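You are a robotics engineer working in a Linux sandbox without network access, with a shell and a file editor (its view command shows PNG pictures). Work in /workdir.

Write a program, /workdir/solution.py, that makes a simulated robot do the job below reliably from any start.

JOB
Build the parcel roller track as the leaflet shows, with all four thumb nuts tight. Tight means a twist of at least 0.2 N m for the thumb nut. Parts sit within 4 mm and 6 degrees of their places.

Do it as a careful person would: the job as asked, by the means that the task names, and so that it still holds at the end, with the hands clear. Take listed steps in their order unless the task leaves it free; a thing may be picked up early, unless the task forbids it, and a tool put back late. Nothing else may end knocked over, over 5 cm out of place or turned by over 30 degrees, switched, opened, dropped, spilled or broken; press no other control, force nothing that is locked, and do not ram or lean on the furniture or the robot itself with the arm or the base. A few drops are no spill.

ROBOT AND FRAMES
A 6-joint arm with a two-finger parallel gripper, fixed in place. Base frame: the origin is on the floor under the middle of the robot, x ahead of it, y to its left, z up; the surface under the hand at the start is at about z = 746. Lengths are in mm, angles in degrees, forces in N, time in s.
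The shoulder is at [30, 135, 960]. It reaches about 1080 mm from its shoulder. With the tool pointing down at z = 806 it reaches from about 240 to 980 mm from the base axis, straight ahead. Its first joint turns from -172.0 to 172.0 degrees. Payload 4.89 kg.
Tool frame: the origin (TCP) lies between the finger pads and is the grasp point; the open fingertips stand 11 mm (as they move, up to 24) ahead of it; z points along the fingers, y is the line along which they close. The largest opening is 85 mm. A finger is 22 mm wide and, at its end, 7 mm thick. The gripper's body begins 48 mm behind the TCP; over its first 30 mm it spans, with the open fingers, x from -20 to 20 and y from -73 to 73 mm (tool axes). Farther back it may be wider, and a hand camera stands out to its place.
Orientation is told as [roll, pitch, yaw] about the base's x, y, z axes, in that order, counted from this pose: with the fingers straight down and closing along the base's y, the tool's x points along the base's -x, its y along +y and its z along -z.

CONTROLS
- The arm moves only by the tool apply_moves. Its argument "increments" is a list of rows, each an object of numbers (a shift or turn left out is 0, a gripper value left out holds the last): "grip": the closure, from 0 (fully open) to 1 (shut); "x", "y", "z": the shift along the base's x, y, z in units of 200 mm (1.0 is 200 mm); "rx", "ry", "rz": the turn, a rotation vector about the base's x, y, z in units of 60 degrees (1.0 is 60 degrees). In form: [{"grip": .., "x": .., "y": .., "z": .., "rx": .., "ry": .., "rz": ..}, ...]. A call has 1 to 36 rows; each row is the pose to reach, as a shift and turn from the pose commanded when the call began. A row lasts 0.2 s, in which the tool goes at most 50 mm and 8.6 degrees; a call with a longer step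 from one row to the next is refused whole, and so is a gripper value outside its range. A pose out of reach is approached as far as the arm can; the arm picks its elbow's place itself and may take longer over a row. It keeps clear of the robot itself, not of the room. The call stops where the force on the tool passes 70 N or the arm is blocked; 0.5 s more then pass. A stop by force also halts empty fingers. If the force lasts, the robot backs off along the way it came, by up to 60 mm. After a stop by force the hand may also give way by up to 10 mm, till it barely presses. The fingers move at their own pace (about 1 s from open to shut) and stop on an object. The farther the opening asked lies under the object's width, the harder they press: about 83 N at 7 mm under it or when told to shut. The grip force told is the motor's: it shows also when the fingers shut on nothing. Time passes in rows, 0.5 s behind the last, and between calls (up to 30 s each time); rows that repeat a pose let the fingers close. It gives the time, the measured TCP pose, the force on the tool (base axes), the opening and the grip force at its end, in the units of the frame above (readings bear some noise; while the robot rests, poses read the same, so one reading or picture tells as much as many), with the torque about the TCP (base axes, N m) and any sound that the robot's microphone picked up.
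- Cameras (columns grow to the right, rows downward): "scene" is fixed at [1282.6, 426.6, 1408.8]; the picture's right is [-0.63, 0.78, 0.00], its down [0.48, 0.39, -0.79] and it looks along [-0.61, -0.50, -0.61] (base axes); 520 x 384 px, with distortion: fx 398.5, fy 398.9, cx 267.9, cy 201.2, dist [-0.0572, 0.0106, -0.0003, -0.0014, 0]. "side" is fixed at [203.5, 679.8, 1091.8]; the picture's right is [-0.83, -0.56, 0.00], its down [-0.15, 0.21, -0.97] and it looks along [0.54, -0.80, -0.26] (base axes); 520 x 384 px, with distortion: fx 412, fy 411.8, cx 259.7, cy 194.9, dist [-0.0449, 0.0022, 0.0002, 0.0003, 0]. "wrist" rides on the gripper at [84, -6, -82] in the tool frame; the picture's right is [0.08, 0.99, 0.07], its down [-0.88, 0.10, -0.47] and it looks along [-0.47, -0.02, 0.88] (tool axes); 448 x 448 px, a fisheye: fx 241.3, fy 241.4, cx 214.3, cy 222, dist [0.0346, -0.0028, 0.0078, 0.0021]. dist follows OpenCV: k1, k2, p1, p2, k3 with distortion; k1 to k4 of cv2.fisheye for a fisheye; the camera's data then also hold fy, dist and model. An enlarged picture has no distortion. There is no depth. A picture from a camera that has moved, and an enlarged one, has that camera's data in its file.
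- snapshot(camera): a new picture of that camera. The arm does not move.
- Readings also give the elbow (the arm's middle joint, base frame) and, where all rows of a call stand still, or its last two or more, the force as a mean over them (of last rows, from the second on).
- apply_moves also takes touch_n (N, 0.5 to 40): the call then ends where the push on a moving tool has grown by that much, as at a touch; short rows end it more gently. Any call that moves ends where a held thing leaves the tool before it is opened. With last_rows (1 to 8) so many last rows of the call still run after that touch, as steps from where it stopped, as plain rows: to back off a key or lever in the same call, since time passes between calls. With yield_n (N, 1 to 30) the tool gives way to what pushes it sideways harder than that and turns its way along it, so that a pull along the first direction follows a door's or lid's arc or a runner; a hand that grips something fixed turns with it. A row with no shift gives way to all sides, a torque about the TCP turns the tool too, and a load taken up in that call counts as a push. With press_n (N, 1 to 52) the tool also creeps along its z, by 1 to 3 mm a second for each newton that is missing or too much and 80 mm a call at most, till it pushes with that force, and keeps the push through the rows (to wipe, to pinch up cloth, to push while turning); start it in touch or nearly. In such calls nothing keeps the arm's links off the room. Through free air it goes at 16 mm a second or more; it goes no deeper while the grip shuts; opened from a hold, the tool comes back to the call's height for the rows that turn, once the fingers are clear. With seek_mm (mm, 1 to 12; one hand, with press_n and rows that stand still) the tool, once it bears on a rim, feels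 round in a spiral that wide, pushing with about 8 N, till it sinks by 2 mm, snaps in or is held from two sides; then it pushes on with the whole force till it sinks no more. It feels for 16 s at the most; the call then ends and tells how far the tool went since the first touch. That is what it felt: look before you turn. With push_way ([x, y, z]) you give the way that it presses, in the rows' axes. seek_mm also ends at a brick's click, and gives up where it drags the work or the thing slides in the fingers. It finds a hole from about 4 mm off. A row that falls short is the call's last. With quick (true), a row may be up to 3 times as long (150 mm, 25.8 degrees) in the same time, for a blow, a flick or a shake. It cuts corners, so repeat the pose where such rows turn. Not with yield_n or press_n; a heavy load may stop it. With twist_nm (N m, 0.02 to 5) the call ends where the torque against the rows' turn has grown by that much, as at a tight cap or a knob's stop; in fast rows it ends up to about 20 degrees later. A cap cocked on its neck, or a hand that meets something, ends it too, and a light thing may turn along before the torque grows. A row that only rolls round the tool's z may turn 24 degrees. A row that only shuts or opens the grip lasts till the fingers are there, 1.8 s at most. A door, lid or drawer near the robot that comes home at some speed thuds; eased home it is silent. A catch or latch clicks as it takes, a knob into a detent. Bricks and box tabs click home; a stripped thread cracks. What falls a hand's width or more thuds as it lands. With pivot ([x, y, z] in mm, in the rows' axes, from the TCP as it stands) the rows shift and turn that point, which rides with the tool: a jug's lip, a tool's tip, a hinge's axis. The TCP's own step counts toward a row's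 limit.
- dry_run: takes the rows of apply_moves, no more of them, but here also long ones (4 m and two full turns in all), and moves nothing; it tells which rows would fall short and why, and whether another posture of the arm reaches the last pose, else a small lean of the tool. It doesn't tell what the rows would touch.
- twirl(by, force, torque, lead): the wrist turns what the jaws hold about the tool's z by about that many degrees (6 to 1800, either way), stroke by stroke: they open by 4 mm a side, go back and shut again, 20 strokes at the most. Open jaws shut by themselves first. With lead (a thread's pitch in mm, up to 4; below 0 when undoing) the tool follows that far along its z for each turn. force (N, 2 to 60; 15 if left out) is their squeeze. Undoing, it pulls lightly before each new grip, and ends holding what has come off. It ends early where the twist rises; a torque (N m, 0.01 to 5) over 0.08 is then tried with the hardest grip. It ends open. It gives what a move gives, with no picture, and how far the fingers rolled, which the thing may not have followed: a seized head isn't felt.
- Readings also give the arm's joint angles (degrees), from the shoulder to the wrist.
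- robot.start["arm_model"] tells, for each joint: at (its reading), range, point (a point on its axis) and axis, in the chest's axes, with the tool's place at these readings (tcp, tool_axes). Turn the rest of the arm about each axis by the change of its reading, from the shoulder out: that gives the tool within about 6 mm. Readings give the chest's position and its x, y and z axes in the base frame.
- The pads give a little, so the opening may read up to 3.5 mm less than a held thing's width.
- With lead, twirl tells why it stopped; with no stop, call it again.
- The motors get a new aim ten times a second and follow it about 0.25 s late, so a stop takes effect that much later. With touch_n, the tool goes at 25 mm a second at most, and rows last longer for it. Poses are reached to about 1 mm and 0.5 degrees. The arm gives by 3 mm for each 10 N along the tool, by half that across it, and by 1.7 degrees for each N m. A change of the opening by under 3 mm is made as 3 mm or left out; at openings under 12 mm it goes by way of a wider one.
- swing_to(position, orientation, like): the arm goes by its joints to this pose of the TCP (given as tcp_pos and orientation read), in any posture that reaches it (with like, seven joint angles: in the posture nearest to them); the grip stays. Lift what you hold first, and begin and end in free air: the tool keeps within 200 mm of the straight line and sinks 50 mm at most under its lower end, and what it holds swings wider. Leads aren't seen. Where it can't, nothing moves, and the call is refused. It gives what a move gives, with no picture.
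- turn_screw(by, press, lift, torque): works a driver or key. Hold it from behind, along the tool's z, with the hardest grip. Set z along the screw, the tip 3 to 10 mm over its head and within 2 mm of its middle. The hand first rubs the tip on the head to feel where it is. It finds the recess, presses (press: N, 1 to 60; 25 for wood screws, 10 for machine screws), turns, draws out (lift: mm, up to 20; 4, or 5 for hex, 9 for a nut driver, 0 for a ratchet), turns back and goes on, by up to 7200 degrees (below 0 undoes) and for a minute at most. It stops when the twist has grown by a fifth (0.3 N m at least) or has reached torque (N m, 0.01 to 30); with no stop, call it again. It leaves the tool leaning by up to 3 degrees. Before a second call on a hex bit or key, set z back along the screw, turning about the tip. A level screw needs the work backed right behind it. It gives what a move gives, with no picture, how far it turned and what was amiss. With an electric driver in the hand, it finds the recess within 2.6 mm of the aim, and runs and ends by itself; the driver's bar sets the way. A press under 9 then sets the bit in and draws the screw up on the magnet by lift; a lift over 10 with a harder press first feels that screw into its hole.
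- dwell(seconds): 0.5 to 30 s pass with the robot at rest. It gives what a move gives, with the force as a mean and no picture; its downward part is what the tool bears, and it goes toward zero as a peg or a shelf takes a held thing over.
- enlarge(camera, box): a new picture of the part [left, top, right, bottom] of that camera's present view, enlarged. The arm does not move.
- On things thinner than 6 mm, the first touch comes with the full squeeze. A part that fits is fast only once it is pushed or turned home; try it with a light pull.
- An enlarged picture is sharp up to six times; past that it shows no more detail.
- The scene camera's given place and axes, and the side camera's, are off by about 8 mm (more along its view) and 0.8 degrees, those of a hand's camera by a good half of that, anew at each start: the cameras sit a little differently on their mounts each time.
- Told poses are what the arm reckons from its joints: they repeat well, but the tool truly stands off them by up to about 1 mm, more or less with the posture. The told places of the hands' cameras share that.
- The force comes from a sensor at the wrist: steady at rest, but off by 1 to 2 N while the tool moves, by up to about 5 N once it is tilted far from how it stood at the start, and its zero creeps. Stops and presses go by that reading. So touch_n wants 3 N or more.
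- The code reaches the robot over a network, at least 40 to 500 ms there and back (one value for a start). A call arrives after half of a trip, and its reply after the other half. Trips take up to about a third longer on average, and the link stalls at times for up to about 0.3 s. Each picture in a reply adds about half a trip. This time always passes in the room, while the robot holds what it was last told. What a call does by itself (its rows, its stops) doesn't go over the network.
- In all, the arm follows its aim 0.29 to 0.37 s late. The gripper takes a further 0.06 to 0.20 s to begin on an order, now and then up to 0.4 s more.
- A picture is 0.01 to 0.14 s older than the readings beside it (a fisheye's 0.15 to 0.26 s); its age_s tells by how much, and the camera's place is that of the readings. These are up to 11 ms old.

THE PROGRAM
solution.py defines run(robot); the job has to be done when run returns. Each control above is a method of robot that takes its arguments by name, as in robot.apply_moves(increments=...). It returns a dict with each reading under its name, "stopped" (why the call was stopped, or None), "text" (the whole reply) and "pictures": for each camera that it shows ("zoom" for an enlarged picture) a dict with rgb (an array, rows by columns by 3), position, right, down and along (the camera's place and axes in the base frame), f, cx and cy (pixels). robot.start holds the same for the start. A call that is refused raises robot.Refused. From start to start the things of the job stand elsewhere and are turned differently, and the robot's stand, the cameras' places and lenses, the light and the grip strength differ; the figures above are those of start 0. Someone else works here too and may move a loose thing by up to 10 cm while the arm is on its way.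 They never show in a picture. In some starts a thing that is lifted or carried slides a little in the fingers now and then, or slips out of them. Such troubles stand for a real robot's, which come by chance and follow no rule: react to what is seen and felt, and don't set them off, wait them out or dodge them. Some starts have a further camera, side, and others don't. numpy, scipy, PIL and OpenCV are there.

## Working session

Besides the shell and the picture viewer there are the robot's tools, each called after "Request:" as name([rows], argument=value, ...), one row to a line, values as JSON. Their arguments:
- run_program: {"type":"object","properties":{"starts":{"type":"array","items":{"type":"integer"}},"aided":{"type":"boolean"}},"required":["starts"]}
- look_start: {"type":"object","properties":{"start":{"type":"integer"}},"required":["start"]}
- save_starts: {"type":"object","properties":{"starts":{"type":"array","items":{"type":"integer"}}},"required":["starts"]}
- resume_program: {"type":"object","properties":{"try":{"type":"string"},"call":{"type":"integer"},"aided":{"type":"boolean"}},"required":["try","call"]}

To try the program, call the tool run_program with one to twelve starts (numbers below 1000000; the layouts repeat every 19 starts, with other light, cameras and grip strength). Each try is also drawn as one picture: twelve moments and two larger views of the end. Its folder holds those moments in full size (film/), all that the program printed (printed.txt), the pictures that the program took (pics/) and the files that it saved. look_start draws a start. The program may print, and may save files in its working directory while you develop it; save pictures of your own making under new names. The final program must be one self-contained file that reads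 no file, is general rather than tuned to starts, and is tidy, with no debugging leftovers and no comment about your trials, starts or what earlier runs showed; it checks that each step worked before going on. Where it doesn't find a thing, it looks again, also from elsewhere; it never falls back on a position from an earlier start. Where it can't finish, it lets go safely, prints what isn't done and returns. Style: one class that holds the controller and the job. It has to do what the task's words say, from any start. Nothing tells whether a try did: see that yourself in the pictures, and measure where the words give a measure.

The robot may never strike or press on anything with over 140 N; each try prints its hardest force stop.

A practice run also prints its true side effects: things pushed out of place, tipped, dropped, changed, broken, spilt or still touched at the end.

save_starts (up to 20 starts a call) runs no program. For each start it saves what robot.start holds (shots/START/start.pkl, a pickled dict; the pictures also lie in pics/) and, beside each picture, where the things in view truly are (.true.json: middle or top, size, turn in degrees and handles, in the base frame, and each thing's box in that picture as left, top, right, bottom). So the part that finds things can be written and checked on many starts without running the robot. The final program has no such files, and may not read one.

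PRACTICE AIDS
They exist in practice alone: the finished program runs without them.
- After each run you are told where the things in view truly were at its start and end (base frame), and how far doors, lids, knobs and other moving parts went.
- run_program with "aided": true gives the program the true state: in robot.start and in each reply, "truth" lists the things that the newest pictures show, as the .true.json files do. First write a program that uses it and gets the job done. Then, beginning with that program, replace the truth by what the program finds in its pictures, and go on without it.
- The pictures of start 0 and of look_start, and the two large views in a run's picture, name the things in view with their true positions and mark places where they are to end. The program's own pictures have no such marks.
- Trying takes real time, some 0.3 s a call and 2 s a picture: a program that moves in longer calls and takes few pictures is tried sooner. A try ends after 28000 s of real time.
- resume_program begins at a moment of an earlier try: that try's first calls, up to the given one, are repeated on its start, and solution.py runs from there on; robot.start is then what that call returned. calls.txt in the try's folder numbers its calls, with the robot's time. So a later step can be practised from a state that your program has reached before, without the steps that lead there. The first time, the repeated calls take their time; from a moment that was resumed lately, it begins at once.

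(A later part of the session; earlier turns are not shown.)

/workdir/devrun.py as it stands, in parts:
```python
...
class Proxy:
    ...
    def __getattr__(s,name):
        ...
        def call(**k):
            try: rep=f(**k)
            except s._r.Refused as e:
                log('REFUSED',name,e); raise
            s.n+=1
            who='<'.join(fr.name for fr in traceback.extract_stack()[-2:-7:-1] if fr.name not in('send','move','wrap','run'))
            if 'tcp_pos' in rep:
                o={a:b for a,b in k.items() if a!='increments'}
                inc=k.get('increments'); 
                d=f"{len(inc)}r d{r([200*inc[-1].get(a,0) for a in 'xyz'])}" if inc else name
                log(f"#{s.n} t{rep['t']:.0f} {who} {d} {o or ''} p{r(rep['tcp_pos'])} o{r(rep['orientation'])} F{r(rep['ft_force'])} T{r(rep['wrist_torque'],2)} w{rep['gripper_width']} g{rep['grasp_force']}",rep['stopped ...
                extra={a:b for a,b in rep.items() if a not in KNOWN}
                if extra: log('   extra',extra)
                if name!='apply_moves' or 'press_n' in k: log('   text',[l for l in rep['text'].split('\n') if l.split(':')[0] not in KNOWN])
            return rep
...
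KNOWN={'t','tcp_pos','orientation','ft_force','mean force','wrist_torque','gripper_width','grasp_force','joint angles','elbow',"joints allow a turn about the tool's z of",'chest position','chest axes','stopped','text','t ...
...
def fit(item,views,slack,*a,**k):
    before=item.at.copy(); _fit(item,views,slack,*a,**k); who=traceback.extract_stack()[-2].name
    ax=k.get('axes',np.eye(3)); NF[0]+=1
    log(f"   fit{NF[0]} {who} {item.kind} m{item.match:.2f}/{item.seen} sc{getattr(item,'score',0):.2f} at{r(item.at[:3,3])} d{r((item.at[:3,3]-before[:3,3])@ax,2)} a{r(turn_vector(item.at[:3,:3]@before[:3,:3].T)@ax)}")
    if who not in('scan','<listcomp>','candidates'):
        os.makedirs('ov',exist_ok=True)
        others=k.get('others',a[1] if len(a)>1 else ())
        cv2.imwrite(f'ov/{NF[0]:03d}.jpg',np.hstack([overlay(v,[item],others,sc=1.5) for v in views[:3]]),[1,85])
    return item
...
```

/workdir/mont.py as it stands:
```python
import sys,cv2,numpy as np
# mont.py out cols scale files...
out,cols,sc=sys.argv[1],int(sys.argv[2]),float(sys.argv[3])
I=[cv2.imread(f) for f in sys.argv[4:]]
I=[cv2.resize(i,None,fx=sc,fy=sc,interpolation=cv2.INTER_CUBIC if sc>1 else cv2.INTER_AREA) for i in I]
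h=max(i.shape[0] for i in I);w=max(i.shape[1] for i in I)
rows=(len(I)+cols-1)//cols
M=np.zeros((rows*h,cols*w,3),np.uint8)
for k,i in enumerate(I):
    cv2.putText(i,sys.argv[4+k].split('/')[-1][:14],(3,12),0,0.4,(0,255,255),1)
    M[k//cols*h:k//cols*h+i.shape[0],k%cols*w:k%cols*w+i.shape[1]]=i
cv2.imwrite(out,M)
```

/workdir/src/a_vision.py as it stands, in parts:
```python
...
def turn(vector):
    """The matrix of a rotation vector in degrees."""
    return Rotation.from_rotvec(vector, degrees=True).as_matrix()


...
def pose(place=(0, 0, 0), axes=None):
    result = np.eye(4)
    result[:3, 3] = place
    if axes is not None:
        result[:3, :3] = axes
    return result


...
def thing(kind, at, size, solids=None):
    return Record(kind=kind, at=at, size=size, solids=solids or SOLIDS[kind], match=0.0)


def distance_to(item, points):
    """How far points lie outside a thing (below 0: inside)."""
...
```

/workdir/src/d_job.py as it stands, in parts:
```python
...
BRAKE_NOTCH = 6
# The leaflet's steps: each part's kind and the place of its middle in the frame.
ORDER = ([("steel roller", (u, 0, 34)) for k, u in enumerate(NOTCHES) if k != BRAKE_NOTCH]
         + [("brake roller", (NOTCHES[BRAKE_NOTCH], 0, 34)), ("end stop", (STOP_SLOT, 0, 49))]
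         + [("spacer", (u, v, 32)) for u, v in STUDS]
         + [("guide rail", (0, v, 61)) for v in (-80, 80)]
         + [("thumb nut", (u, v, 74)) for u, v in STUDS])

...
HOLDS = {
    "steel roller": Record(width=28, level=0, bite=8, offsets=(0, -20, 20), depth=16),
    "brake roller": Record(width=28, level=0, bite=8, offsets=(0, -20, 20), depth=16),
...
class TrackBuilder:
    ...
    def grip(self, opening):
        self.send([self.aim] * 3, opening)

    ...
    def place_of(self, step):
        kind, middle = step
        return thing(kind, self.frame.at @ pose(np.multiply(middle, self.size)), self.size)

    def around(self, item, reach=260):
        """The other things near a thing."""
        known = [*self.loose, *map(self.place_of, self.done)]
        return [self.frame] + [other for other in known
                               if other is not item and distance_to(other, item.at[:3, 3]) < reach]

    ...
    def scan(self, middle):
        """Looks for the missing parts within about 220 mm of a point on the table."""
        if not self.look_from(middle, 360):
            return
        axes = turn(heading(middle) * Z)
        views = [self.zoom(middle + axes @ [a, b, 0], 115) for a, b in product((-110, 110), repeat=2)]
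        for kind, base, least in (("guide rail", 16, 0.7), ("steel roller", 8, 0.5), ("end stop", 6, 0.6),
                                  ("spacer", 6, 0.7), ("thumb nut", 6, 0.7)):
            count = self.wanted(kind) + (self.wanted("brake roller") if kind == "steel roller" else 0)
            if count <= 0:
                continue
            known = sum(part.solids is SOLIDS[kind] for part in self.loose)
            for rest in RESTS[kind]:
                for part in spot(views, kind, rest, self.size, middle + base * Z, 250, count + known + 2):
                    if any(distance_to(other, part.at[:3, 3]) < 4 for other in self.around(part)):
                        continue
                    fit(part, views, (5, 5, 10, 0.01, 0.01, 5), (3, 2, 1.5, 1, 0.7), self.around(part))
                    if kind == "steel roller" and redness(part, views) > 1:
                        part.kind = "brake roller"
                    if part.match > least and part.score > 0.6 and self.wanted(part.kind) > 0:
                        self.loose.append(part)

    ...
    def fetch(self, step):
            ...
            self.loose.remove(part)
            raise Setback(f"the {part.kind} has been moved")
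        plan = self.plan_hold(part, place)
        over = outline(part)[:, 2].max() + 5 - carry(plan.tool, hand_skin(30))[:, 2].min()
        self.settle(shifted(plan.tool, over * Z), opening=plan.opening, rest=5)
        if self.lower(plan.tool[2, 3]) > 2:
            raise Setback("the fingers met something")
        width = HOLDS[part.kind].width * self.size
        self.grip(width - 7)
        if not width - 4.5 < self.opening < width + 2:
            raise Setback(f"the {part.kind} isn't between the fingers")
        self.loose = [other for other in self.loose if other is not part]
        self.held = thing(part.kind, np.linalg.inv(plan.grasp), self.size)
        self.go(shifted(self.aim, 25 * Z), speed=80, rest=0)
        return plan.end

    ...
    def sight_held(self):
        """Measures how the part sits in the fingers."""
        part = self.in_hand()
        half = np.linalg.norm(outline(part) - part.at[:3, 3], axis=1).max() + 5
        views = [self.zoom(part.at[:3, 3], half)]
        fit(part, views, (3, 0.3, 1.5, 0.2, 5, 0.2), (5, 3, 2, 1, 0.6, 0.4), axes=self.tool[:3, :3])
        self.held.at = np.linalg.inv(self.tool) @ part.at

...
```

Request:
run_program(starts=[3,17], aided=true)

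```text
start 3: the program ran to its end; ended at 146 s after 74 calls; force stops 0; side effects: rt roller0 is still touched; picture: runs/010_start3/film.png
truly, at the start (base frame, mm): track frame middle [596.0, 127.0, 782.0], turned -89.0 degrees; steel roller middle [381.0, 421.0, 765.0], turned 0.0 degrees; steel roller middle [424.0, 433.0, 765.0], turned -2.0 degrees; steel roller middle [508.0, 430.0, 765.0], turned -2.0 degrees; steel roller middle [549.0, 429.0, 765.0], turned -2.0 degrees; steel roller middle [675.0, 425.0, 765.0], turned 178.0 degrees; steel roller middle [633.0, 426.0, 765.0], turned -2.0 degrees; brake roller middle [591.0, 428.0, 765.0], turned -2.0 degrees; steel roller middle [466.0, 431.0, 765.0], turned 178.0 degrees; spacer middle [470.0, -314.0, 775.0], turned 89.0 degrees; spacer middle [550.0, -311.0, 775.0], turned 119.0 degrees; spacer middle [580.0, -307.0, 775.0], turned -80.0 degrees; spacer middle [636.0, -317.0, 775.0], turned 9.0 degrees; guide rail middle [596.0, -119.0, 766.0], turned -161.0 degrees; guide rail middle [626.0, -186.0, 766.0], turned -167.0 degrees; end stop middle [727.0, -297.0, 786.0], turned 102.0 degrees
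truly, at the end (base frame, mm): track frame middle [596.0, 127.0, 782.0], turned -89.0 degrees; steel roller middle [594.0, 250.0, 792.0], turned 3.0 degrees; steel roller middle [425.0, 433.0, 765.0], turned -2.0 degrees; steel roller middle [508.0, 430.0, 765.0], turned -2.0 degrees; steel roller middle [550.0, 429.0, 765.0], turned -2.0 degrees; steel roller middle [594.0, 287.0, 765.0], turned 180.0 degrees; steel roller middle [631.0, 426.0, 765.0], turned -1.0 degrees; brake roller middle [592.0, 428.0, 765.0], turned -2.0 degrees; steel roller middle [466.0, 431.0, 765.0], turned 178.0 degrees; spacer middle [470.0, -314.0, 775.0], turned 89.0 degrees; spacer middle [550.0, -311.0, 775.0], turned 119.0 degrees; spacer middle [580.0, -307.0, 775.0], turned -80.0 degrees; spacer middle [636.0, -317.0, 775.0], turned 9.0 degrees; guide rail middle [596.0, -119.0, 766.0], turned -161.0 degrees; guide rail middle [626.0, -186.0, 766.0], turned -167.0 degrees; end stop middle [727.0, -297.0, 786.0], turned 102.0 degrees
ended: Setback("the steel roller doesn't go in")

start 17: the program ran to its end; ended at 106 s after 53 calls; force stops 0; side effects: none; picture: runs/010_start17/film.png
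truly, at the start (base frame, mm): track frame middle [672.0, 24.0, 795.0], turned -93.0 degrees; steel roller middle [705.0, 320.0, 778.0], turned 6.0 degrees; steel roller middle [509.0, 299.0, 778.0], turned 6.0 degrees; steel roller middle [587.0, 308.0, 778.0], turned 6.0 degrees; steel roller middle [627.0, 312.0, 778.0], turned 6.0 degrees; steel roller middle [467.0, 312.0, 778.0], turned -176.0 degrees; steel roller middle [548.0, 304.0, 778.0], turned 6.0 degrees; brake roller middle [666.0, 316.0, 778.0], turned -174.0 degrees; steel roller middle [745.0, 324.0, 778.0], turned 6.0 degrees; spacer middle [541.0, -386.0, 788.0], turned -112.0 degrees; spacer middle [593.0, -361.0, 788.0], turned 51.0 degrees; spacer middle [495.0, -364.0, 780.0], turned 157.0 degrees; spacer middle [678.0, -406.0, 788.0], turned 88.0 degrees; guide rail middle [726.0, -239.0, 779.0], turned 172.0 degrees; guide rail middle [719.0, -296.0, 779.0], turned 175.0 degrees; end stop middle [776.0, -418.0, 798.0], turned 80.0 degrees
truly, at the end (base frame, mm): track frame middle [672.0, 24.0, 795.0], turned -93.0 degrees; steel roller middle [708.0, 320.0, 779.0], turned 6.0 degrees; steel roller middle [514.0, 300.0, 778.0], turned 6.0 degrees; steel roller middle [590.0, 308.0, 779.0], turned 6.0 degrees; steel roller middle [629.0, 312.0, 779.0], turned 6.0 degrees; steel roller middle [681.0, 178.0, 778.0], turned 177.0 degrees; steel roller middle [550.0, 304.0, 779.0], turned 6.0 degrees; brake roller middle [669.0, 316.0, 779.0], turned -174.0 degrees; steel roller middle [747.0, 324.0, 779.0], turned 6.0 degrees; spacer middle [541.0, -386.0, 788.0], turned -112.0 degrees; spacer middle [593.0, -361.0, 788.0], turned 51.0 degrees; spacer middle [495.0, -364.0, 780.0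], turned 157.0 degrees; spacer middle [678.0, -406.0, 788.0], turned 88.0 degrees; guide rail middle [726.0, -239.0, 779.0], turned 172.0 degrees; guide rail middle [719.0, -296.0, 779.0], turned 175.0 degrees; end stop middle [776.0, -418.0, 798.0], turned 80.0 degrees
ended: ValueError('The truth value of an array with more than one element is ambiguous. Use a.any() or a.all()')
```

```bash
cd /workdir && cat runs/010_start3/log.txt | cut -c1-230; tail -5 runs/010_start3/calls.txt
```

```text
#1 t4 go<travel<look_from 16r d[370.7, -345.2, 38.2]  p[721.9, -49.8, 1090.9] o[0.2, 8.0, -3.9] F[0.5, 0.2, -0.1] T[-0.05, 0.07, 0.0] w85.2 g0.1 
   fit1 find_frame frame m0.76/625 sc0.00 at[595.0, 118.4, 755.8] d[1.16, -1.79, 5.78] a[-0.0, -0.0, -1.0]
   fit2 find_frame frame m0.92/626 sc0.00 at[594.7, 120.1, 754.8] d[0.94, -0.01, 4.8] a[-0.0, 0.0, -1.0]
#3 t8 go<travel<look_from 11r d[-184.7, 169.2, 16.0]  p[536.8, 119.1, 1107.7] o[0.1, -13.9, 1.4] F[0.6, 0.0, -0.2] T[0.01, 0.07, 0.0] w85.2 g0.1 
#6 t12 go<travel<look_from 11r d[153.0, 103.8, -192.4]  p[690.0, 222.7, 915.2] o[0.1, 23.0, 1.6] F[0.3, -0.3, 0.5] T[0.03, 0.03, -0.01] w85.2 g0.1 
#9 t17 go<travel<look_from 18r d[-94.6, -106.6, 51.3]  p[595.6, 116.3, 965.9] o[0.2, 7.9, -88.3] F[0.8, 0.1, 0.1] T[-0.01, 0.11, 0.01] w85.2 g0.0 
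#12 t23 go<travel<look_from 19r d[62.2, -86.3, 20.1]  p[657.7, 30.7, 985.9] o[24.8, 8.0, 1.2] F[1.1, 0.3, 0.8] T[-0.09, 0.13, 0.09] w85.2 g0.0 
#15 t27 go<travel<look_from 12r d[0.1, 47.7, -61.1]  p[657.9, 78.4, 925.7] o[-22.0, 7.9, 1.4] F[-0.6, -0.2, 0.4] T[0.04, -0.09, 0.02] w85.2 g0.1 
#18 t33 go<travel<look_from 19r d[-63.9, 45.7, 41.0]  p[593.5, 123.5, 966.3] o[-0.1, 7.8, 91.3] F[0.2, -0.2, 0.0] T[0.02, 0.01, -0.01] w85.2 g0.1 
   fit3 measure_frame frame m0.97/3193 sc0.00 at[596.2, 127.8, 742.7] d[1.44, 7.65, -12.09] a[0.0, 0.0, -0.2]
#21 t38 go<travel<look_from 12r d[-79.4, 310.5, 47.9]  p[514.0, 434.2, 1013.8] o[-0.1, 7.9, 40.1] F[0.0, -0.4, -0.1] T[0.05, 0.0, 0.0] w85.2 g0.0 
   fit4 scan guide rail m0.34/260 sc0.47 at[505.4, 486.7, 762.6] d[-1.36, 0.32, -1.14] a[-0.0, 0.0, -1.0]
   fit5 scan guide rail m0.36/260 sc0.46 at[509.8, 370.5, 766.1] d[-0.25, 0.91, 2.39] a[-0.0, 0.0, -0.9]
   fit6 scan guide rail m0.32/215 sc0.41 at[570.5, 484.9, 762.0] d[0.37, -1.49, -1.69] a[-0.0, 0.0, -1.0]
   fit7 scan guide rail m0.35/275 sc0.40 at[555.0, 368.4, 759.6] d[4.92, 2.13, -4.05] a[-0.0, -0.0, -0.9]
   fit8 scan steel roller m0.62/112 sc0.87 at[675.1, 425.3, 764.3] d[-0.02, -1.01, -0.35] a[0.0, -0.0, -1.3]
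   fit9 scan steel roller m0.74/112 sc0.87 at[635.7, 428.0, 759.4] d[2.11, 0.21, -5.27] a[-0.0, 0.0, -1.3]
   fit10 scan steel roller m0.46/119 sc0.85 at[551.3, 431.1, 757.4] d[0.84, 0.41, -7.24] a[0.0, 0.0, -1.4]
   fit11 scan steel roller m0.85/133 sc0.84 at[591.4, 427.8, 764.1] d[-0.59, -1.44, -0.56] a[0.0, 0.0, -1.4]
   fit12 scan steel roller m0.65/143 sc0.83 at[507.6, 430.3, 764.6] d[0.2, -0.39, -0.12] a[0.0, -0.0, -1.3]
   fit13 scan steel roller m0.71/170 sc0.83 at[465.7, 431.5, 764.7] d[-0.16, -0.67, 0.0] a[0.0, -0.0, -1.4]
   fit14 scan steel roller m0.84/151 sc0.81 at[423.8, 433.0, 764.2] d[1.02, -0.7, -0.46] a[0.0, -0.0, -1.3]
   fit15 scan steel roller m0.83/115 sc0.77 at[380.6, 421.4, 763.8] d[-0.62, -0.4, -0.91] a[0.0, 0.0, 0.3]
   fit16 scan steel roller m0.27/71 sc0.67 at[446.8, 433.6, 762.3] d[0.3, -0.06, -2.35] a[0.0, -0.0, 2.1]
   fit17 scan steel roller m0.38/98 sc0.66 at[490.6, 432.5, 768.1] d[0.99, 0.31, 3.38] a[-0.0, 0.0, 0.6]
   fit18 scan end stop m0.19/126 sc0.53 at[599.0, 425.7, 783.0] d[0.22, 0.05, -0.6] a[-0.0, 0.0, 0.3]
   fit19 scan end stop m0.30/108 sc0.52 at[597.3, 401.7, 779.9] d[0.08, -0.97, -3.72] a[0.0, -0.0, -1.3]
   fit20 scan end stop m0.27/136 sc0.50 at[378.7, 431.6, 780.4] d[0.15, 1.39, -3.24] a[-0.0, 0.0, 0.4]
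   fit21 scan end stop m0.70/46 sc0.47 at[661.6, 416.0, 751.8] d[1.98, 0.23, 0.14] a[-0.0, -0.0, -1.1]
   fit22 scan spacer m0.23/31 sc0.44 at[696.9, 394.2, 773.7] d[0.5, -0.49, 1.01] a[0.0, 0.0, 0.0]
   fit23 scan spacer m0.36/204 sc0.44 at[357.1, 307.6, 771.0] d[-0.27, -0.75, -1.65] a[0.0, -0.0, -0.0]
   fit24 scan spacer m0.50/179 sc0.43 at[335.5, 264.4, 764.7] d[-3.33, -3.09, -7.9] a[-0.0, 0.0, -0.0]
   fit25 scan thumb nut m0.50/82 sc0.42 at[529.5, 388.7, 768.1] d[-1.88, 0.57, 11.44] a[-0.0, -0.0, -0.0]
   fit26 scan thumb nut m0.26/121 sc0.41 at[550.8, 477.2, 751.6] d[1.39, 2.05, -5.1] a[-0.0, 0.0, 0.0]
   fit27 scan thumb nut m0.36/73 sc0.41 at[533.9, 478.8, 757.5] d[-0.48, 0.12, 0.82] a[-0.0, -0.0, -0.0]
#26 t57 go<travel<look_from 20r d[235.1, -661.3, 0.0]  p[749.3, -227.2, 1013.9] o[0.1, 8.1, -16.8] F[0.1, 0.3, 0.4] T[-0.05, 0.02, 0.01] w85.2 g0.1 
   fit28 scan guide rail m0.99/272 sc0.90 at[625.5, -185.8, 765.5] d[-0.02, -0.21, 1.78] a[0.0, 0.0, -0.8]
   fit29 scan guide rail m0.81/276 sc0.83 at[596.5, -117.7, 763.3] d[-2.3, 1.21, -0.44] a[0.0, 0.0, -0.7]
   fit30 scan steel roller m0.48/103 sc0.60 at[876.8, -82.1, 760.4] d[3.19, 3.09, -4.29] a[0.0, 0.0, -1.2]
   fit31 scan steel roller m0.53/152 sc0.60 at[594.1, -162.2, 775.6] d[2.52, -2.77, 10.88] a[-0.0, 0.0, -0.9]
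   fit32 scan steel roller m0.43/124 sc0.57 at[693.1, -315.2, 756.9] d[0.57, -2.96, -7.82] a[0.0, -0.0, -1.2]
   fit33 scan steel roller m0.34/79 sc0.56 at[688.6, -46.7, 766.1] d[0.58, -0.1, 1.43] a[-0.0, -0.0, -1.3]
   fit34 scan steel roller m0.47/148 sc0.55 at[619.2, -154.4, 764.5] d[0.93, -0.97, -0.14] a[-0.0, 0.0, -0.8]
   fit35 scan steel roller m0.49/87 sc0.55 at[604.7, -51.4, 764.6] d[1.28, 1.14, -0.11] a[-0.0, -0.0, 1.3]
   fit36 scan steel roller m0.55/110 sc0.55 at[747.1, -290.5, 771.6] d[-1.78, 2.47, 6.93] a[-0.0, 0.0, -1.7]
   fit37 scan steel roller m0.38/97 sc0.53 at[504.2, -323.0, 766.0] d[0.24, 1.12, 1.29] a[0.0, -0.0, -2.3]
   fit38 scan steel roller m0.30/102 sc0.53 at[517.4, -264.5, 772.0] d[4.49, 1.82, 7.29] a[-0.0, 0.0, 0.4]
   fit39 scan steel roller m0.31/151 sc0.53 at[600.5, -315.1, 765.8] d[0.06, 0.19, 1.14] a[0.0, 0.0, -0.5]
   fit40 scan end stop m0.80/172 sc0.61 at[726.6, -297.5, 783.3] d[-1.06, -1.84, -0.35] a[0.0, 0.0, 1.3]
   fit41 scan end stop m0.38/165 sc0.59 at[670.8, -128.5, 780.6] d[-1.83, -1.08, -3.03] a[0.0, -0.0, -0.6]
   fit42 scan end stop m0.30/188 sc0.59 at[624.9, -145.2, 783.6] d[1.23, -1.0, -0.0] a[0.0, 0.0, -0.7]
   fit43 scan end stop m0.18/137 sc0.43 at[733.3, -284.6, 753.1] d[-0.33, 1.02, 1.36] a[0.0, 0.0, -0.7]
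   fit44 scan end stop m0.50/120 sc0.39 at[756.6, -242.8, 759.8] d[-2.26, 0.72, 8.06] a[-0.0, -0.0, -1.2]
   fit45 scan end stop m0.48/71 sc0.38 at[529.8, -188.7, 746.9] d[-3.21, 0.92, -4.76] a[0.0, -0.0, -3.8]
   fit46 scan spacer m0.85/102 sc0.91 at[470.3, -313.4, 775.3] d[1.69, 0.69, 2.7] a[0.0, 0.0, -0.0]
   fit47 scan spacer m0.93/102 sc0.90 at[579.3, -306.6, 773.4] d[0.26, 0.27, 0.72] a[-0.0, 0.0, 0.0]
   fit48 scan spacer m0.89/96 sc0.90 at[550.3, -310.0, 775.2] d[1.31, 1.05, 2.52] a[-0.0, -0.0, -0.0]
   fit49 scan spacer m0.92/101 sc0.88 at[635.8, -316.9, 774.0] d[0.31, 0.17, 1.31] a[-0.0, 0.0, -0.0]
   fit50 scan spacer m0.35/101 sc0.54 at[863.0, -108.8, 776.5] d[-1.62, -1.14, 3.89] a[-0.0, -0.0, -0.0]
   fit51 scan spacer m0.44/84 sc0.52 at[460.6, -326.9, 777.4] d[4.0, 1.56, 4.79] a[-0.0, -0.0, -0.0]
   fit52 scan spacer m0.35/102 sc0.69 at[912.1, -58.2, 754.8] d[0.11, 0.23, -2.9] a[-0.0, 0.0, 0.6]
   fit53 scan spacer m0.33/95 sc0.66 at[909.1, -44.5, 759.8] d[0.09, 0.72, 2.07] a[0.0, -0.0, -0.3]
   fit54 scan spacer m0.72/40 sc0.64 at[670.7, -132.5, 757.6] d[-0.73, -1.42, -0.1] a[0.0, 0.0, -2.7]
   fit55 scan spacer m0.71/41 sc0.61 at[678.8, -130.0, 754.2] d[0.2, -0.73, -3.52] a[0.0, 0.0, 1.2]
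   fit56 scan spacer m0.32/102 sc0.61 at[912.4, -74.5, 758.3] d[-0.85, 0.11, 0.61] a[-0.0, 0.0, -2.0]
   fit57 scan spacer m0.56/89 sc0.61 at[892.2, -92.9, 756.7] d[2.38, 0.91, -0.95] a[0.0, 0.0, 2.4]
   fit58 scan thumb nut m0.99/89 sc0.87 at[556.0, -253.4, 758.0] d[0.34, 0.11, 1.27] a[0.0, -0.0, -0.0]
   fit59 scan thumb nut m0.96/90 sc0.85 at[478.0, -289.5, 757.3] d[0.41, 0.53, 0.6] a[0.0, -0.0, 0.0]
   fit60 scan thumb nut m0.92/89 sc0.84 at[721.3, -258.2, 758.8] d[0.09, 0.09, 2.06] a[-0.0, 0.0, -0.0]
   fit61 scan thumb nut m0.98/89 sc0.83 at[626.3, -272.5, 757.6] d[-0.18, 0.2, 0.93] a[0.0, -0.0, 0.0]
   fit62 scan thumb nut m0.56/41 sc0.49 at[568.9, -314.1, 756.0] d[0.7, 1.17, -0.69] a[-0.0, 0.0, -0.0]
   fit63 scan thumb nut m0.29/90 sc0.49 at[913.9, -49.1, 757.1] d[-0.5, -0.84, 0.45] a[0.0, -0.0, -0.0]
#31 t74 go<travel<look_from 9r d[-167.1, 5.3, 0.0]  p[582.8, -221.9, 1013.8] o[-0.2, 8.1, -20.7] F[0.5, 0.3, 0.3] T[-0.04, 0.08, 0.02] w85.2 g0.0 
   fit64 scan steel roller m0.52/119 sc0.60 at[416.3, -255.5, 767.7] d[2.35, -0.25, 3.07] a[-0.0, -0.0, -0.4]
   fit65 scan steel roller m0.37/166 sc0.59 at[474.1, -190.5, 759.0] d[-0.68, -0.56, -5.64] a[0.0, -0.0, -0.5]
   fit66 scan steel roller m0.50/133 sc0.57 at[487.5, -251.0, 760.6] d[0.8, -0.22, -4.05] a[0.0, -0.0, 1.8]
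   fit67 scan steel roller m0.37/87 sc0.57 at[598.9, -320.0, 762.0] d[-0.6, -0.92, -2.71] a[-0.0, -0.0, 0.1]
   fit68 scan steel roller m0.33/153 sc0.57 at[373.2, -192.6, 786.9] d[8.24, -1.2, 22.23] a[-0.0, 0.0, 0.1]
   fit69 scan steel roller m0.34/101 sc0.57 at[515.1, -21.7, 773.2] d[0.23, -3.96, 8.49] a[0.0, 0.0, -0.5]
   fit70 scan steel roller m0.33/103 sc0.55 at[606.1, -50.9, 762.1] d[0.69, 0.9, -2.56] a[-0.0, -0.0, 0.1]
   fit71 scan steel roller m0.34/122 sc0.55 at[589.1, -163.2, 768.8] d[-0.02, -1.49, 4.14] a[0.0, -0.0, -0.5]
   fit72 scan steel roller m0.43/87 sc0.55 at[692.4, -283.5, 759.6] d[2.35, -1.51, -5.03] a[-0.0, 0.0, -1.4]
   fit73 scan steel roller m0.46/140 sc0.55 at[369.7, -160.1, 765.5] d[0.33, 0.14, 0.78] a[0.0, -0.0, -0.3]
#36 t81 go<travel<look_from 21r d[46.8, 752.5, -0.0]  p[629.0, 530.8, 1013.6] o[-0.2, 8.1, 39.9] F[-0.1, -0.1, 0.1] T[0.01, -0.03, 0.01] w85.2 g0.1 
   fit74 scan steel roller m0.66/154 sc0.80 at[548.4, 426.4, 758.4] d[-0.99, -0.03, -6.26] a[-0.0, 0.0, -1.3]
   fit75 scan steel roller m0.49/45 sc0.66 at[485.7, 427.9, 759.7] d[-1.34, -1.42, -4.98] a[0.0, -0.0, -1.3]
   fit76 scan steel roller m0.45/44 sc0.66 at[657.4, 425.3, 761.7] d[1.13, 0.39, -2.99] a[0.0, 0.0, -0.3]
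=== saved survey call 40
STEP 0 ('steel roller', (-165.0, 0, 34))
#41 t90 go<travel<look_from 11r d[47.0, -42.0, -123.4]  p[676.5, 488.8, 890.4] o[0.0, 7.9, 88.5] F[-0.3, -0.3, 0.2] T[0.05, -0.03, 0.01] w85.2 g0.0 
   fit77 fetch steel roller m0.85/108 sc0.87 at[674.7, 425.2, 764.4] d[-0.43, -0.03, 0.03] a[0.1, -0.0, -0.1]
#43 t92 go<fetch 5r d[-1.2, -63.6, -55.3]  p[675.0, 425.2, 835.4] o[-0.2, 0.1, 88.4] F[0.4, 0.2, 0.0] T[-0.04, 0.06, 0.01] w85.2 g0.0 
   fit78 fetch steel roller m0.82/200 sc0.87 at[674.6, 425.1, 764.4] d[-0.14, -0.07, 0.06] a[0.5, -0.0, 0.1]
#45 t95 go<settle<fetch 6r d[-0.6, -0.2, -27.5]  p[674.1, 424.5, 808.0] o[0.0, -0.4, 88.4] F[0.1, -0.4, -0.1] T[0.06, 0.01, 0.01] w34.8 g0.1 
#46 t96 go<settle<fetch 2r d[0.4, 0.5, -0.5]  p[674.5, 425.4, 807.7] o[0.0, -0.4, 88.4] F[0.0, -0.3, 0.2] T[0.04, 0.0, 0.01] w34.8 g0.1 
#47 t99 lower<fetch 7r d[0.0, 0.0, -27.5] {'touch_n': 5} p[674.8, 425.5, 779.5] o[0.0, -0.4, 88.4] F[0.5, -0.3, 0.5] T[0.05, 0.04, 0.02] w34.8 g0.1 
#48 t101 grip<fetch<<module> 3r d[0.0, 0.0, 0.0]  p[674.6, 425.3, 779.5] o[-0.2, -0.8, 88.4] F[0.4, 0.0, 0.6] T[0.02, 0.08, 0.02] w27.2 g22.3 
#49 t102 go<fetch 2r d[0.0, 0.0, 25.0]  p[674.7, 425.3, 804.5] o[-0.2, -0.8, 88.4] F[0.0, 0.1, -0.6] T[-0.02, 0.01, 0.0] w27.2 g21.6 
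=== saved 0a call 49
#50 t105 go<travel<fit_in 10r d[-82.4, -133.2, 31.8]  p[592.2, 291.4, 836.6] o[0.0, -0.1, 91.2] F[0.9, -0.4, -0.1] T[0.05, 0.13, 0.02] w27.2 g21.8 
   fit79 sight_held steel roller m0.83/94 sc0.00 at[592.2, 291.3, 820.8] d[0.11, -0.03, 0.07] a[0.0, 1.8, 0.0]
   fit80 sight_frame frame m0.96/247 sc0.00 at[596.0, 127.3, 742.7] d[-0.23, -0.51, -0.0] a[-0.0, -0.0, -0.0]
#53 t108 go<settle<fit_in 4r d[-0.2, -0.9, -24.9]  p[591.8, 291.1, 811.9] o[0.0, -1.9, 91.2] F[0.4, -0.5, 0.0] T[0.06, 0.06, 0.02] w27.2 g21.7 
#54 t109 go<settle<fit_in 2r d[0.6, 0.3, -0.5]  p[592.6, 291.6, 810.7] o[0.0, -1.9, 91.2] F[0.3, -0.3, -0.3] T[0.03, 0.05, 0.01] w27.2 g21.5 
#55 t111 lower<fit_in 7r d[0.0, 0.0, -8.3] {'touch_n': 5} p[592.6, 291.9, 803.0] o[0.1, -1.9, 91.2] F[0.3, -0.1, -0.1] T[0.01, 0.05, 0.01] w27.2 g22.2 
#56 t113 lower<fit_in 4r d[0.0, 0.0, -11.6] {'touch_n': 5} p[592.7, 291.9, 791.6] o[0.0, -1.9, 91.2] F[0.6, 0.0, -0.1] T[-0.01, 0.1, 0.02] w27.2 g21.5 
#57 t115 grip<fit_in<<module> 3r d[0.0, 0.0, 0.0]  p[592.7, 291.9, 791.7] o[0.0, -1.9, 91.2] F[0.6, 0.1, 0.6] T[-0.01, 0.1, 0.02] w34.4 g0.0 
#58 t117 go<fit_in 6r d[0.0, 0.0, 60.0]  p[592.7, 291.6, 851.1] o[0.0, -1.9, 91.2] F[0.1, -0.3, -0.2] T[0.04, 0.02, 0.0] w34.4 g0.0 
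   fit81 fit_in steel roller m0.40/99 sc0.00 at[593.2, 291.4, 771.4] d[0.79, -0.41, -5.22] a[-0.2, -0.0, -0.5]
=== saved 0b call 59
STEP 1 ('steel roller', (-123.0, 0, 34))
#60 t124 go<travel<look_from 12r d[-213.0, 193.3, 38.8]  p[379.7, 484.7, 890.1] o[-0.1, 7.9, 89.9] F[0.2, -0.5, 0.1] T[0.07, 0.02, -0.01] w85.2 g0.1 
   fit82 fetch steel roller m0.85/108 sc0.77 at[380.5, 421.1, 764.7] d[-0.09, -0.27, 0.93] a[-0.1, 0.0, 0.1]
#62 t126 go<fetch 5r d[0.7, -43.6, -55.3]  p[379.9, 441.0, 835.4] o[0.0, 0.2, 89.9] F[0.2, 0.5, 0.3] T[-0.07, 0.04, 0.02] w85.2 g0.1 
   fit83 fetch steel roller m0.87/202 sc0.77 at[380.5, 421.1, 764.8] d[0.06, -0.07, 0.13] a[0.4, 0.0, -0.0]
#64 t130 go<settle<fetch 6r d[-0.0, -20.4, -26.8]  p[380.4, 420.8, 808.1] o[-0.1, -0.2, 89.9] F[0.4, 0.0, 0.5] T[-0.03, 0.07, 0.01] w34.4 g0.1 
#65 t131 go<settle<fetch 2r d[0.1, 0.2, -0.4]  p[380.4, 420.8, 808.1] o[-0.1, -0.2, 89.9] F[0.7, 0.0, 0.7] T[-0.01, 0.11, 0.01] w34.4 g0.1 
#66 t133 lower<fetch 7r d[0.0, 0.0, -27.5] {'touch_n': 5} p[380.6, 421.2, 779.9] o[0.2, -0.4, 89.9] F[0.0, 0.1, 0.6] T[0.02, 0.1, 0.01] w34.4 g0.0 
#67 t136 grip<fetch<<module> 3r d[0.0, 0.0, 0.0]  p[380.6, 421.2, 779.9] o[0.3, -0.4, 89.9] F[0.5, 0.0, 0.4] T[0.0, 0.08, 0.01] w27.2 g19.1 
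#68 t137 go<fetch 2r d[0.0, 0.0, 25.0]  p[380.1, 420.8, 804.9] o[0.3, -0.4, 89.9] F[0.7, -0.3, -0.4] T[0.03, 0.1, -0.02] w27.2 g18.7 
=== saved 1a call 68
#69 t140 go<travel<fit_in 12r d[212.6, -171.3, 31.6]  p[593.0, 249.4, 836.4] o[0.1, -0.1, 91.5] F[0.5, -0.2, -0.2] T[0.02, 0.08, 0.01] w27.2 g19.1 
   fit84 sight_held steel roller m0.83/86 sc0.00 at[592.7, 249.4, 820.5] d[0.01, 0.27, 0.15] a[0.0, 0.7, 0.0]
   fit85 sight_frame frame m0.98/254 sc0.00 at[596.1, 127.5, 742.7] d[0.17, 0.27, -0.02] a[-0.0, -0.0, 0.0]
#72 t143 go<settle<fit_in 4r d[0.4, 0.1, -24.9]  p[593.9, 249.5, 812.3] o[0.0, -0.7, 91.5] F[0.4, 0.1, -0.2] T[-0.02, 0.07, 0.01] w27.2 g18.9 
#73 t144 go<settle<fit_in 2r d[-0.2, 0.5, -0.9]  p[593.4, 250.7, 811.2] o[0.0, -0.8, 91.0] F[0.6, 0.0, -0.1] T[0.01, 0.09, 0.01] w27.2 g19.3 
#74 t146 lower<fit_in 7r d[0.0, 0.0, -8.8] {'touch_n': 5} p[593.5, 250.8, 807.6] o[0.0, -0.7, 91.0] F[0.3, 0.3, 0.8] T[-0.02, 0.07, 0.01] w27.2 g19.1 stopped in row 6: the force on the tool changed by as much as was asked; the com
   extra {'stopped in row 6': "the force on the tool changed by as much as was asked; the commanded pose now lies on the row's line, as far along as the tool got"}
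Traceback (most recent call last):
  File "solution.py", line 10, in run
    b.fit_in(step,end); save(b,f'{k}b')
    ~~~~~~~~^^^^^^^^^^
  File "/workdir/src/d_job.py", line 374, in fit_in
    raise Setback(f"the {kind} doesn't go in")
dev.Setback: the steel roller doesn't go in

=== saved end call 74
70 140.5 s enlarge
71 141.0 s enlarge
72 142.9 s apply_moves
73 144.2 s apply_moves
74 146.2 s apply_moves
```

```bash
cd /workdir && sed -n '/STEP 0/,$p' runs/010_start17/log.txt | cut -c1-230
```

```text
STEP 0 ('steel roller', (-165.0, 0, 34))
#31 t72 go<travel<look_from 23r d[-285.9, 759.1, -125.7]  p[464.9, 373.8, 905.6] o[0.1, 8.1, 94.0] F[0.2, -0.1, 0.2] T[0.03, 0.03, -0.01] w85.3 g0.1 
   fit48 fetch steel roller m0.84/108 sc0.78 at[466.9, 311.4, 777.6] d[-0.04, -0.38, 0.64] a[0.1, 0.0, 0.1]
#33 t74 go<fetch 5r d[1.8, -62.1, -57.1]  p[466.2, 311.6, 847.9] o[0.1, 0.1, 93.9] F[-0.1, -0.2, 0.5] T[0.03, 0.01, 0.0] w85.3 g0.0 
   fit49 fetch steel roller m0.80/203 sc0.78 at[466.8, 311.5, 777.7] d[-0.11, 0.08, 0.11] a[-0.7, -0.0, -0.0]
#35 t77 go<settle<fetch 6r d[-0.2, -0.1, -28.1]  p[466.6, 311.5, 820.1] o[0.0, 0.6, 93.9] F[0.3, -0.5, 0.7] T[0.07, 0.04, 0.01] w32.4 g0.1 
#36 t78 go<settle<fetch 2r d[0.2, 0.2, -0.0]  p[466.6, 311.5, 820.1] o[0.0, 0.6, 93.9] F[0.2, -0.3, 0.4] T[0.04, 0.03, 0.02] w32.4 g0.0 
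#37 t80 lower<fetch 7r d[0.0, 0.0, -26.2] {'touch_n': 5} p[466.1, 311.5, 794.6] o[0.0, 0.6, 93.9] F[-1.7, -0.8, 2.6] T[0.11, 0.06, 0.01] w32.4 g0.0 
#38 t82 grip<fetch<<module> 3r d[0.0, 0.0, 0.0]  p[467.4, 312.1, 795.0] o[-0.1, 0.4, 94.3] F[1.7, 1.5, 2.9] T[0.07, 0.01, 0.13] w26.3 g45.1 
#39 t83 go<fetch 2r d[0.0, 0.0, 25.0]  p[466.9, 311.8, 818.6] o[0.0, 0.5, 94.1] F[0.1, -0.3, -1.0] T[0.05, 0.01, -0.01] w26.3 g44.0 
=== saved 0a call 39
#40 t86 go<travel<fit_in 12r d[212.8, -133.2, 30.0]  p[679.7, 178.3, 848.4] o[0.1, 0.1, 86.9] F[0.7, -0.8, -0.3] T[0.13, 0.09, 0.01] w26.3 g43.3 
   fit50 sight_held steel roller m0.70/94 sc0.00 at[680.0, 178.2, 830.9] d[0.09, -0.3, 1.28] a[-0.0, 0.3, -0.2]
   fit51 sight_frame frame m0.91/263 sc0.00 at[671.3, 22.9, 757.6] d[-0.29, -0.77, -0.15] a[-0.0, -0.0, -0.0]
#43 t88 go<settle<fit_in 4r d[-0.6, -0.8, -23.9]  p[679.1, 177.6, 825.2] o[-0.3, -0.3, 86.9] F[-0.2, -0.4, -0.6] T[0.06, -0.03, 0.01] w26.3 g43.9 
#44 t90 go<settle<fit_in 2r d[0.1, 0.3, -0.1]  p[679.1, 177.8, 824.6] o[0.4, -0.3, 86.3] F[0.0, -0.6, -0.7] T[0.1, -0.01, 0.01] w26.3 g43.9 
#45 t92 lower<fit_in 7r d[0.0, 0.0, -8.5] {'touch_n': 5} p[679.5, 178.0, 816.2] o[0.4, -0.3, 86.4] F[-0.1, -0.1, -0.3] T[0.02, -0.01, 0.01] w26.3 g43.4 
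#46 t94 lower<fit_in 4r d[0.0, 0.0, -10.2] {'touch_n': 5} p[679.4, 178.2, 806.2] o[0.4, -0.3, 86.4] F[-0.1, -0.4, -0.6] T[0.07, -0.02, 0.02] w26.3 g43.4 
#47 t95 grip<fit_in<<module> 3r d[0.0, 0.0, 0.0]  p[679.4, 178.2, 806.2] o[0.4, -0.3, 86.4] F[0.1, -0.6, 0.1] T[0.09, 0.0, 0.03] w32.8 g0.2 
#48 t97 go<fit_in 6r d[0.0, 0.0, 60.0]  p[679.3, 177.8, 866.0] o[0.4, -0.3, 86.4] F[0.2, 0.3, -0.5] T[-0.04, 0.01, -0.01] w32.8 g0.0 
   fit52 fit_in steel roller m0.46/92 sc0.00 at[680.8, 177.2, 788.7] d[1.3, -0.73, -0.82] a[1.9, -0.1, -1.7]
=== saved 0b call 49
STEP 1 ('steel roller', (-123.0, 0, 34))
#50 t103 go<travel<look_from 11r d[-175.7, 181.2, 34.9]  p[503.5, 359.3, 900.4] o[-0.1, 7.8, 95.8] F[0.7, -0.5, -0.1] T[0.06, 0.1, -0.01] w85.3 g0.1 
   fit53 fetch steel roller m0.46/108 sc0.78 at[509.4, 298.7, 775.6] d[2.11, 1.28, 2.85] a[-0.2, -0.0, -0.6]
#52 t105 go<fetch 5r d[3.8, -62.0, -57.1]  p[507.6, 296.8, 843.8] o[0.1, 0.1, 95.8] F[0.0, 0.2, 0.0] T[-0.02, 0.02, 0.0] w85.3 g0.2 
   fit54 fetch steel roller m0.44/196 sc0.78 at[510.1, 299.2, 776.9] d[0.65, 0.51, 1.31] a[1.3, 0.1, -0.7]
Traceback (most recent call last):
  File "solution.py", line 9, in run
    end=b.fetch(step); b.end=end; save(b,f'{k}a')
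  File "/workdir/src/d_job.py", line 326, in fetch
    self.loose.remove(part)
    ~~~~~~~~~~~~~~~~~^^^^^^
ValueError: The truth value of an array with more than one element is ambiguous. Use a.any() or a.all()

=== saved end call 53
```

```bash
cd /workdir && python mont.py pics/m.png 2 1 runs/010_start3/ov/080.jpg runs/010_start3/ov/081.jpg runs/010_start3/ov/084.jpg runs/010_start3/ov/085.jpg
```

```text
(no output)
```

View /workdir/pics/m.png

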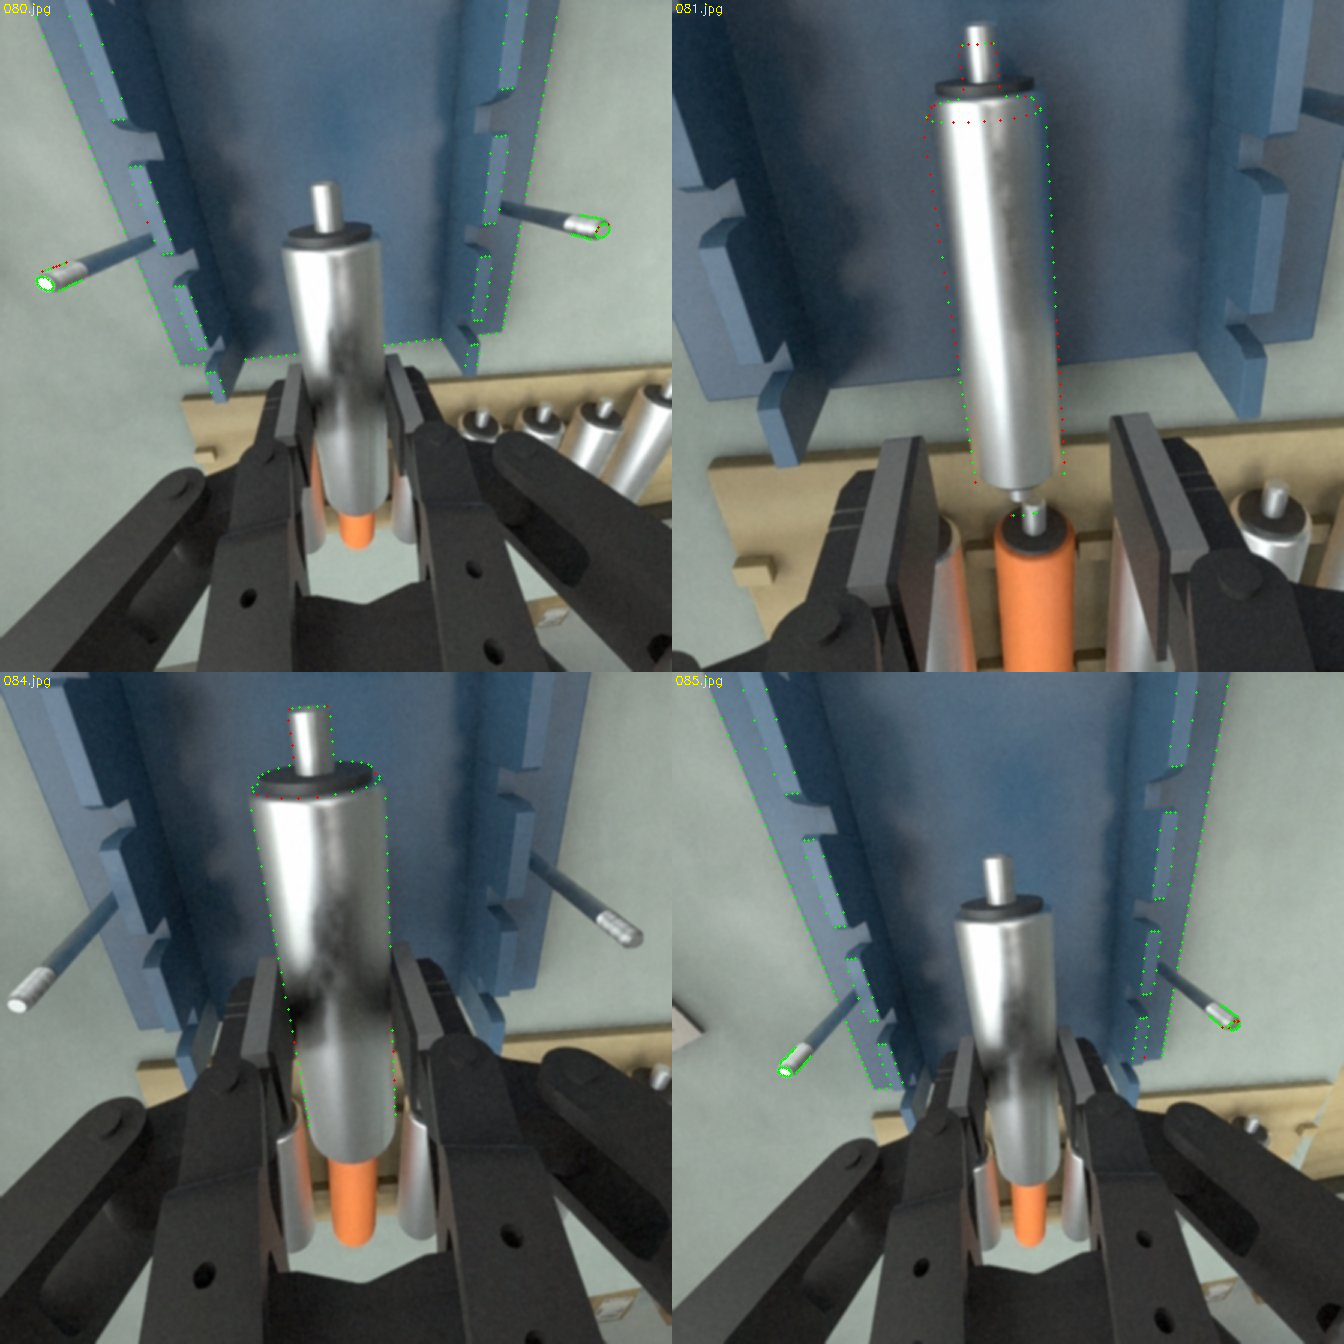

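```bash
cd /workdir && python - <<'E'
s=open('src/d_job.py').read()
s=s.replace('''# The leaflet's steps: each part's kind and the place of its middle in the frame.
ORDER = ([("steel roller", (u, 0, 34)) for k, u in enumerate(NOTCHES) if k != BRAKE_NOTCH]
         + [("brake roller", (NOTCHES[BRAKE_NOTCH], 0, 34)), ("end stop", (STOP_SLOT, 0, 49))]
         + [("spacer", (u, v, 32)) for u, v in STUDS]
         + [("guide rail", (0, v, 61)) for v in (-80, 80)]
         + [("thumb nut", (u, v, 74)) for u, v in STUDS])''','''# The leaflet's steps: each part's kind, the place of its middle in the frame and its turn there.
ORDER = ([("steel roller", (u, 0, 34), 90) for k, u in enumerate(NOTCHES) if k != BRAKE_NOTCH]
         + [("brake roller", (NOTCHES[BRAKE_NOTCH], 0, 34), 90), ("end stop", (STOP_SLOT, 0, 49), 90)]
         + [("spacer", (u, v, 32), 0) for u, v in STUDS]
         + [("guide rail", (0, v, 61), 0) for v in (-80, 80)]
         + [("thumb nut", (u, v, 74), 0) for u, v in STUDS])''')
s=s.replace('''        kind, middle = step
        return thing(kind, self.frame.at @ pose(np.multiply(middle, self.size)), self.size)''','''        kind, middle, yaw = step
        return thing(kind, self.frame.at @ pose(np.multiply(middle, self.size), turn(yaw * Z)), self.size)

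    def forget(self, part):
        self.loose = [other for other in self.loose if other is not part]''')
s=s.replace("self.loose.remove(part)","self.forget(part)").replace('''        self.loose = [other for other in self.loose if other is not part]
        self.held''','''        self.forget(part)
        self.held''')
s=s.replace("level=0, bite=8","level=0, bite=5").replace("self.grip(width - 7)","self.grip(0)")
s=s.replace('''                    if any(distance_to(other, part.at[:3, 3]) < 4 for other in self.around(part)):''','''                    if part.score < 0.55 or any(distance_to(other, part.at[:3, 3]) < 4 for other in self.around(part)):''')
s=s.replace('''("steel roller", 8, 0.5)''','''("steel roller", 8, 0.4)''').replace("(5, 5, 10, 0.01, 0.01, 5), (3, 2, 1.5, 1, 0.7)","(5, 5, 3, 0.01, 0.01, 5), (2, 1.5, 1, 0.7)")
s=s.replace('part.score > 0.6 and','part.score > (0.72 if "roller" in kind else 0.55) and')
s=s.replace("(3, 0.3, 1.5, 0.2, 5, 0.2), (5, 3, 2, 1, 0.6, 0.4)","(3, 0.3, 1, 0.2, 1, 0.2), (3, 2, 1, 0.6, 0.4)")
open('src/d_job.py','w').write(s)
s=open('devrun.py').read()
s=s.replace("if a not in KNOWN}","if a not in KNOWN and not a.startswith('stopped')}").replace("rep['stopped'] or ''","(rep['stopped'] or '').replace('the force on the tool changed by as much as was asked; the commanded pose now lies on the row\\'s line, as far along as the tool got','TOUCH')")
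s=s.replace("cv2.imwrite(f'ov/{NF[0]:03d}.jpg'","cv2.imwrite(f'ov/{NF[0]:03d}.jpg'")
open('devrun.py','w').write(s)
E
```

```text
(no output)
```

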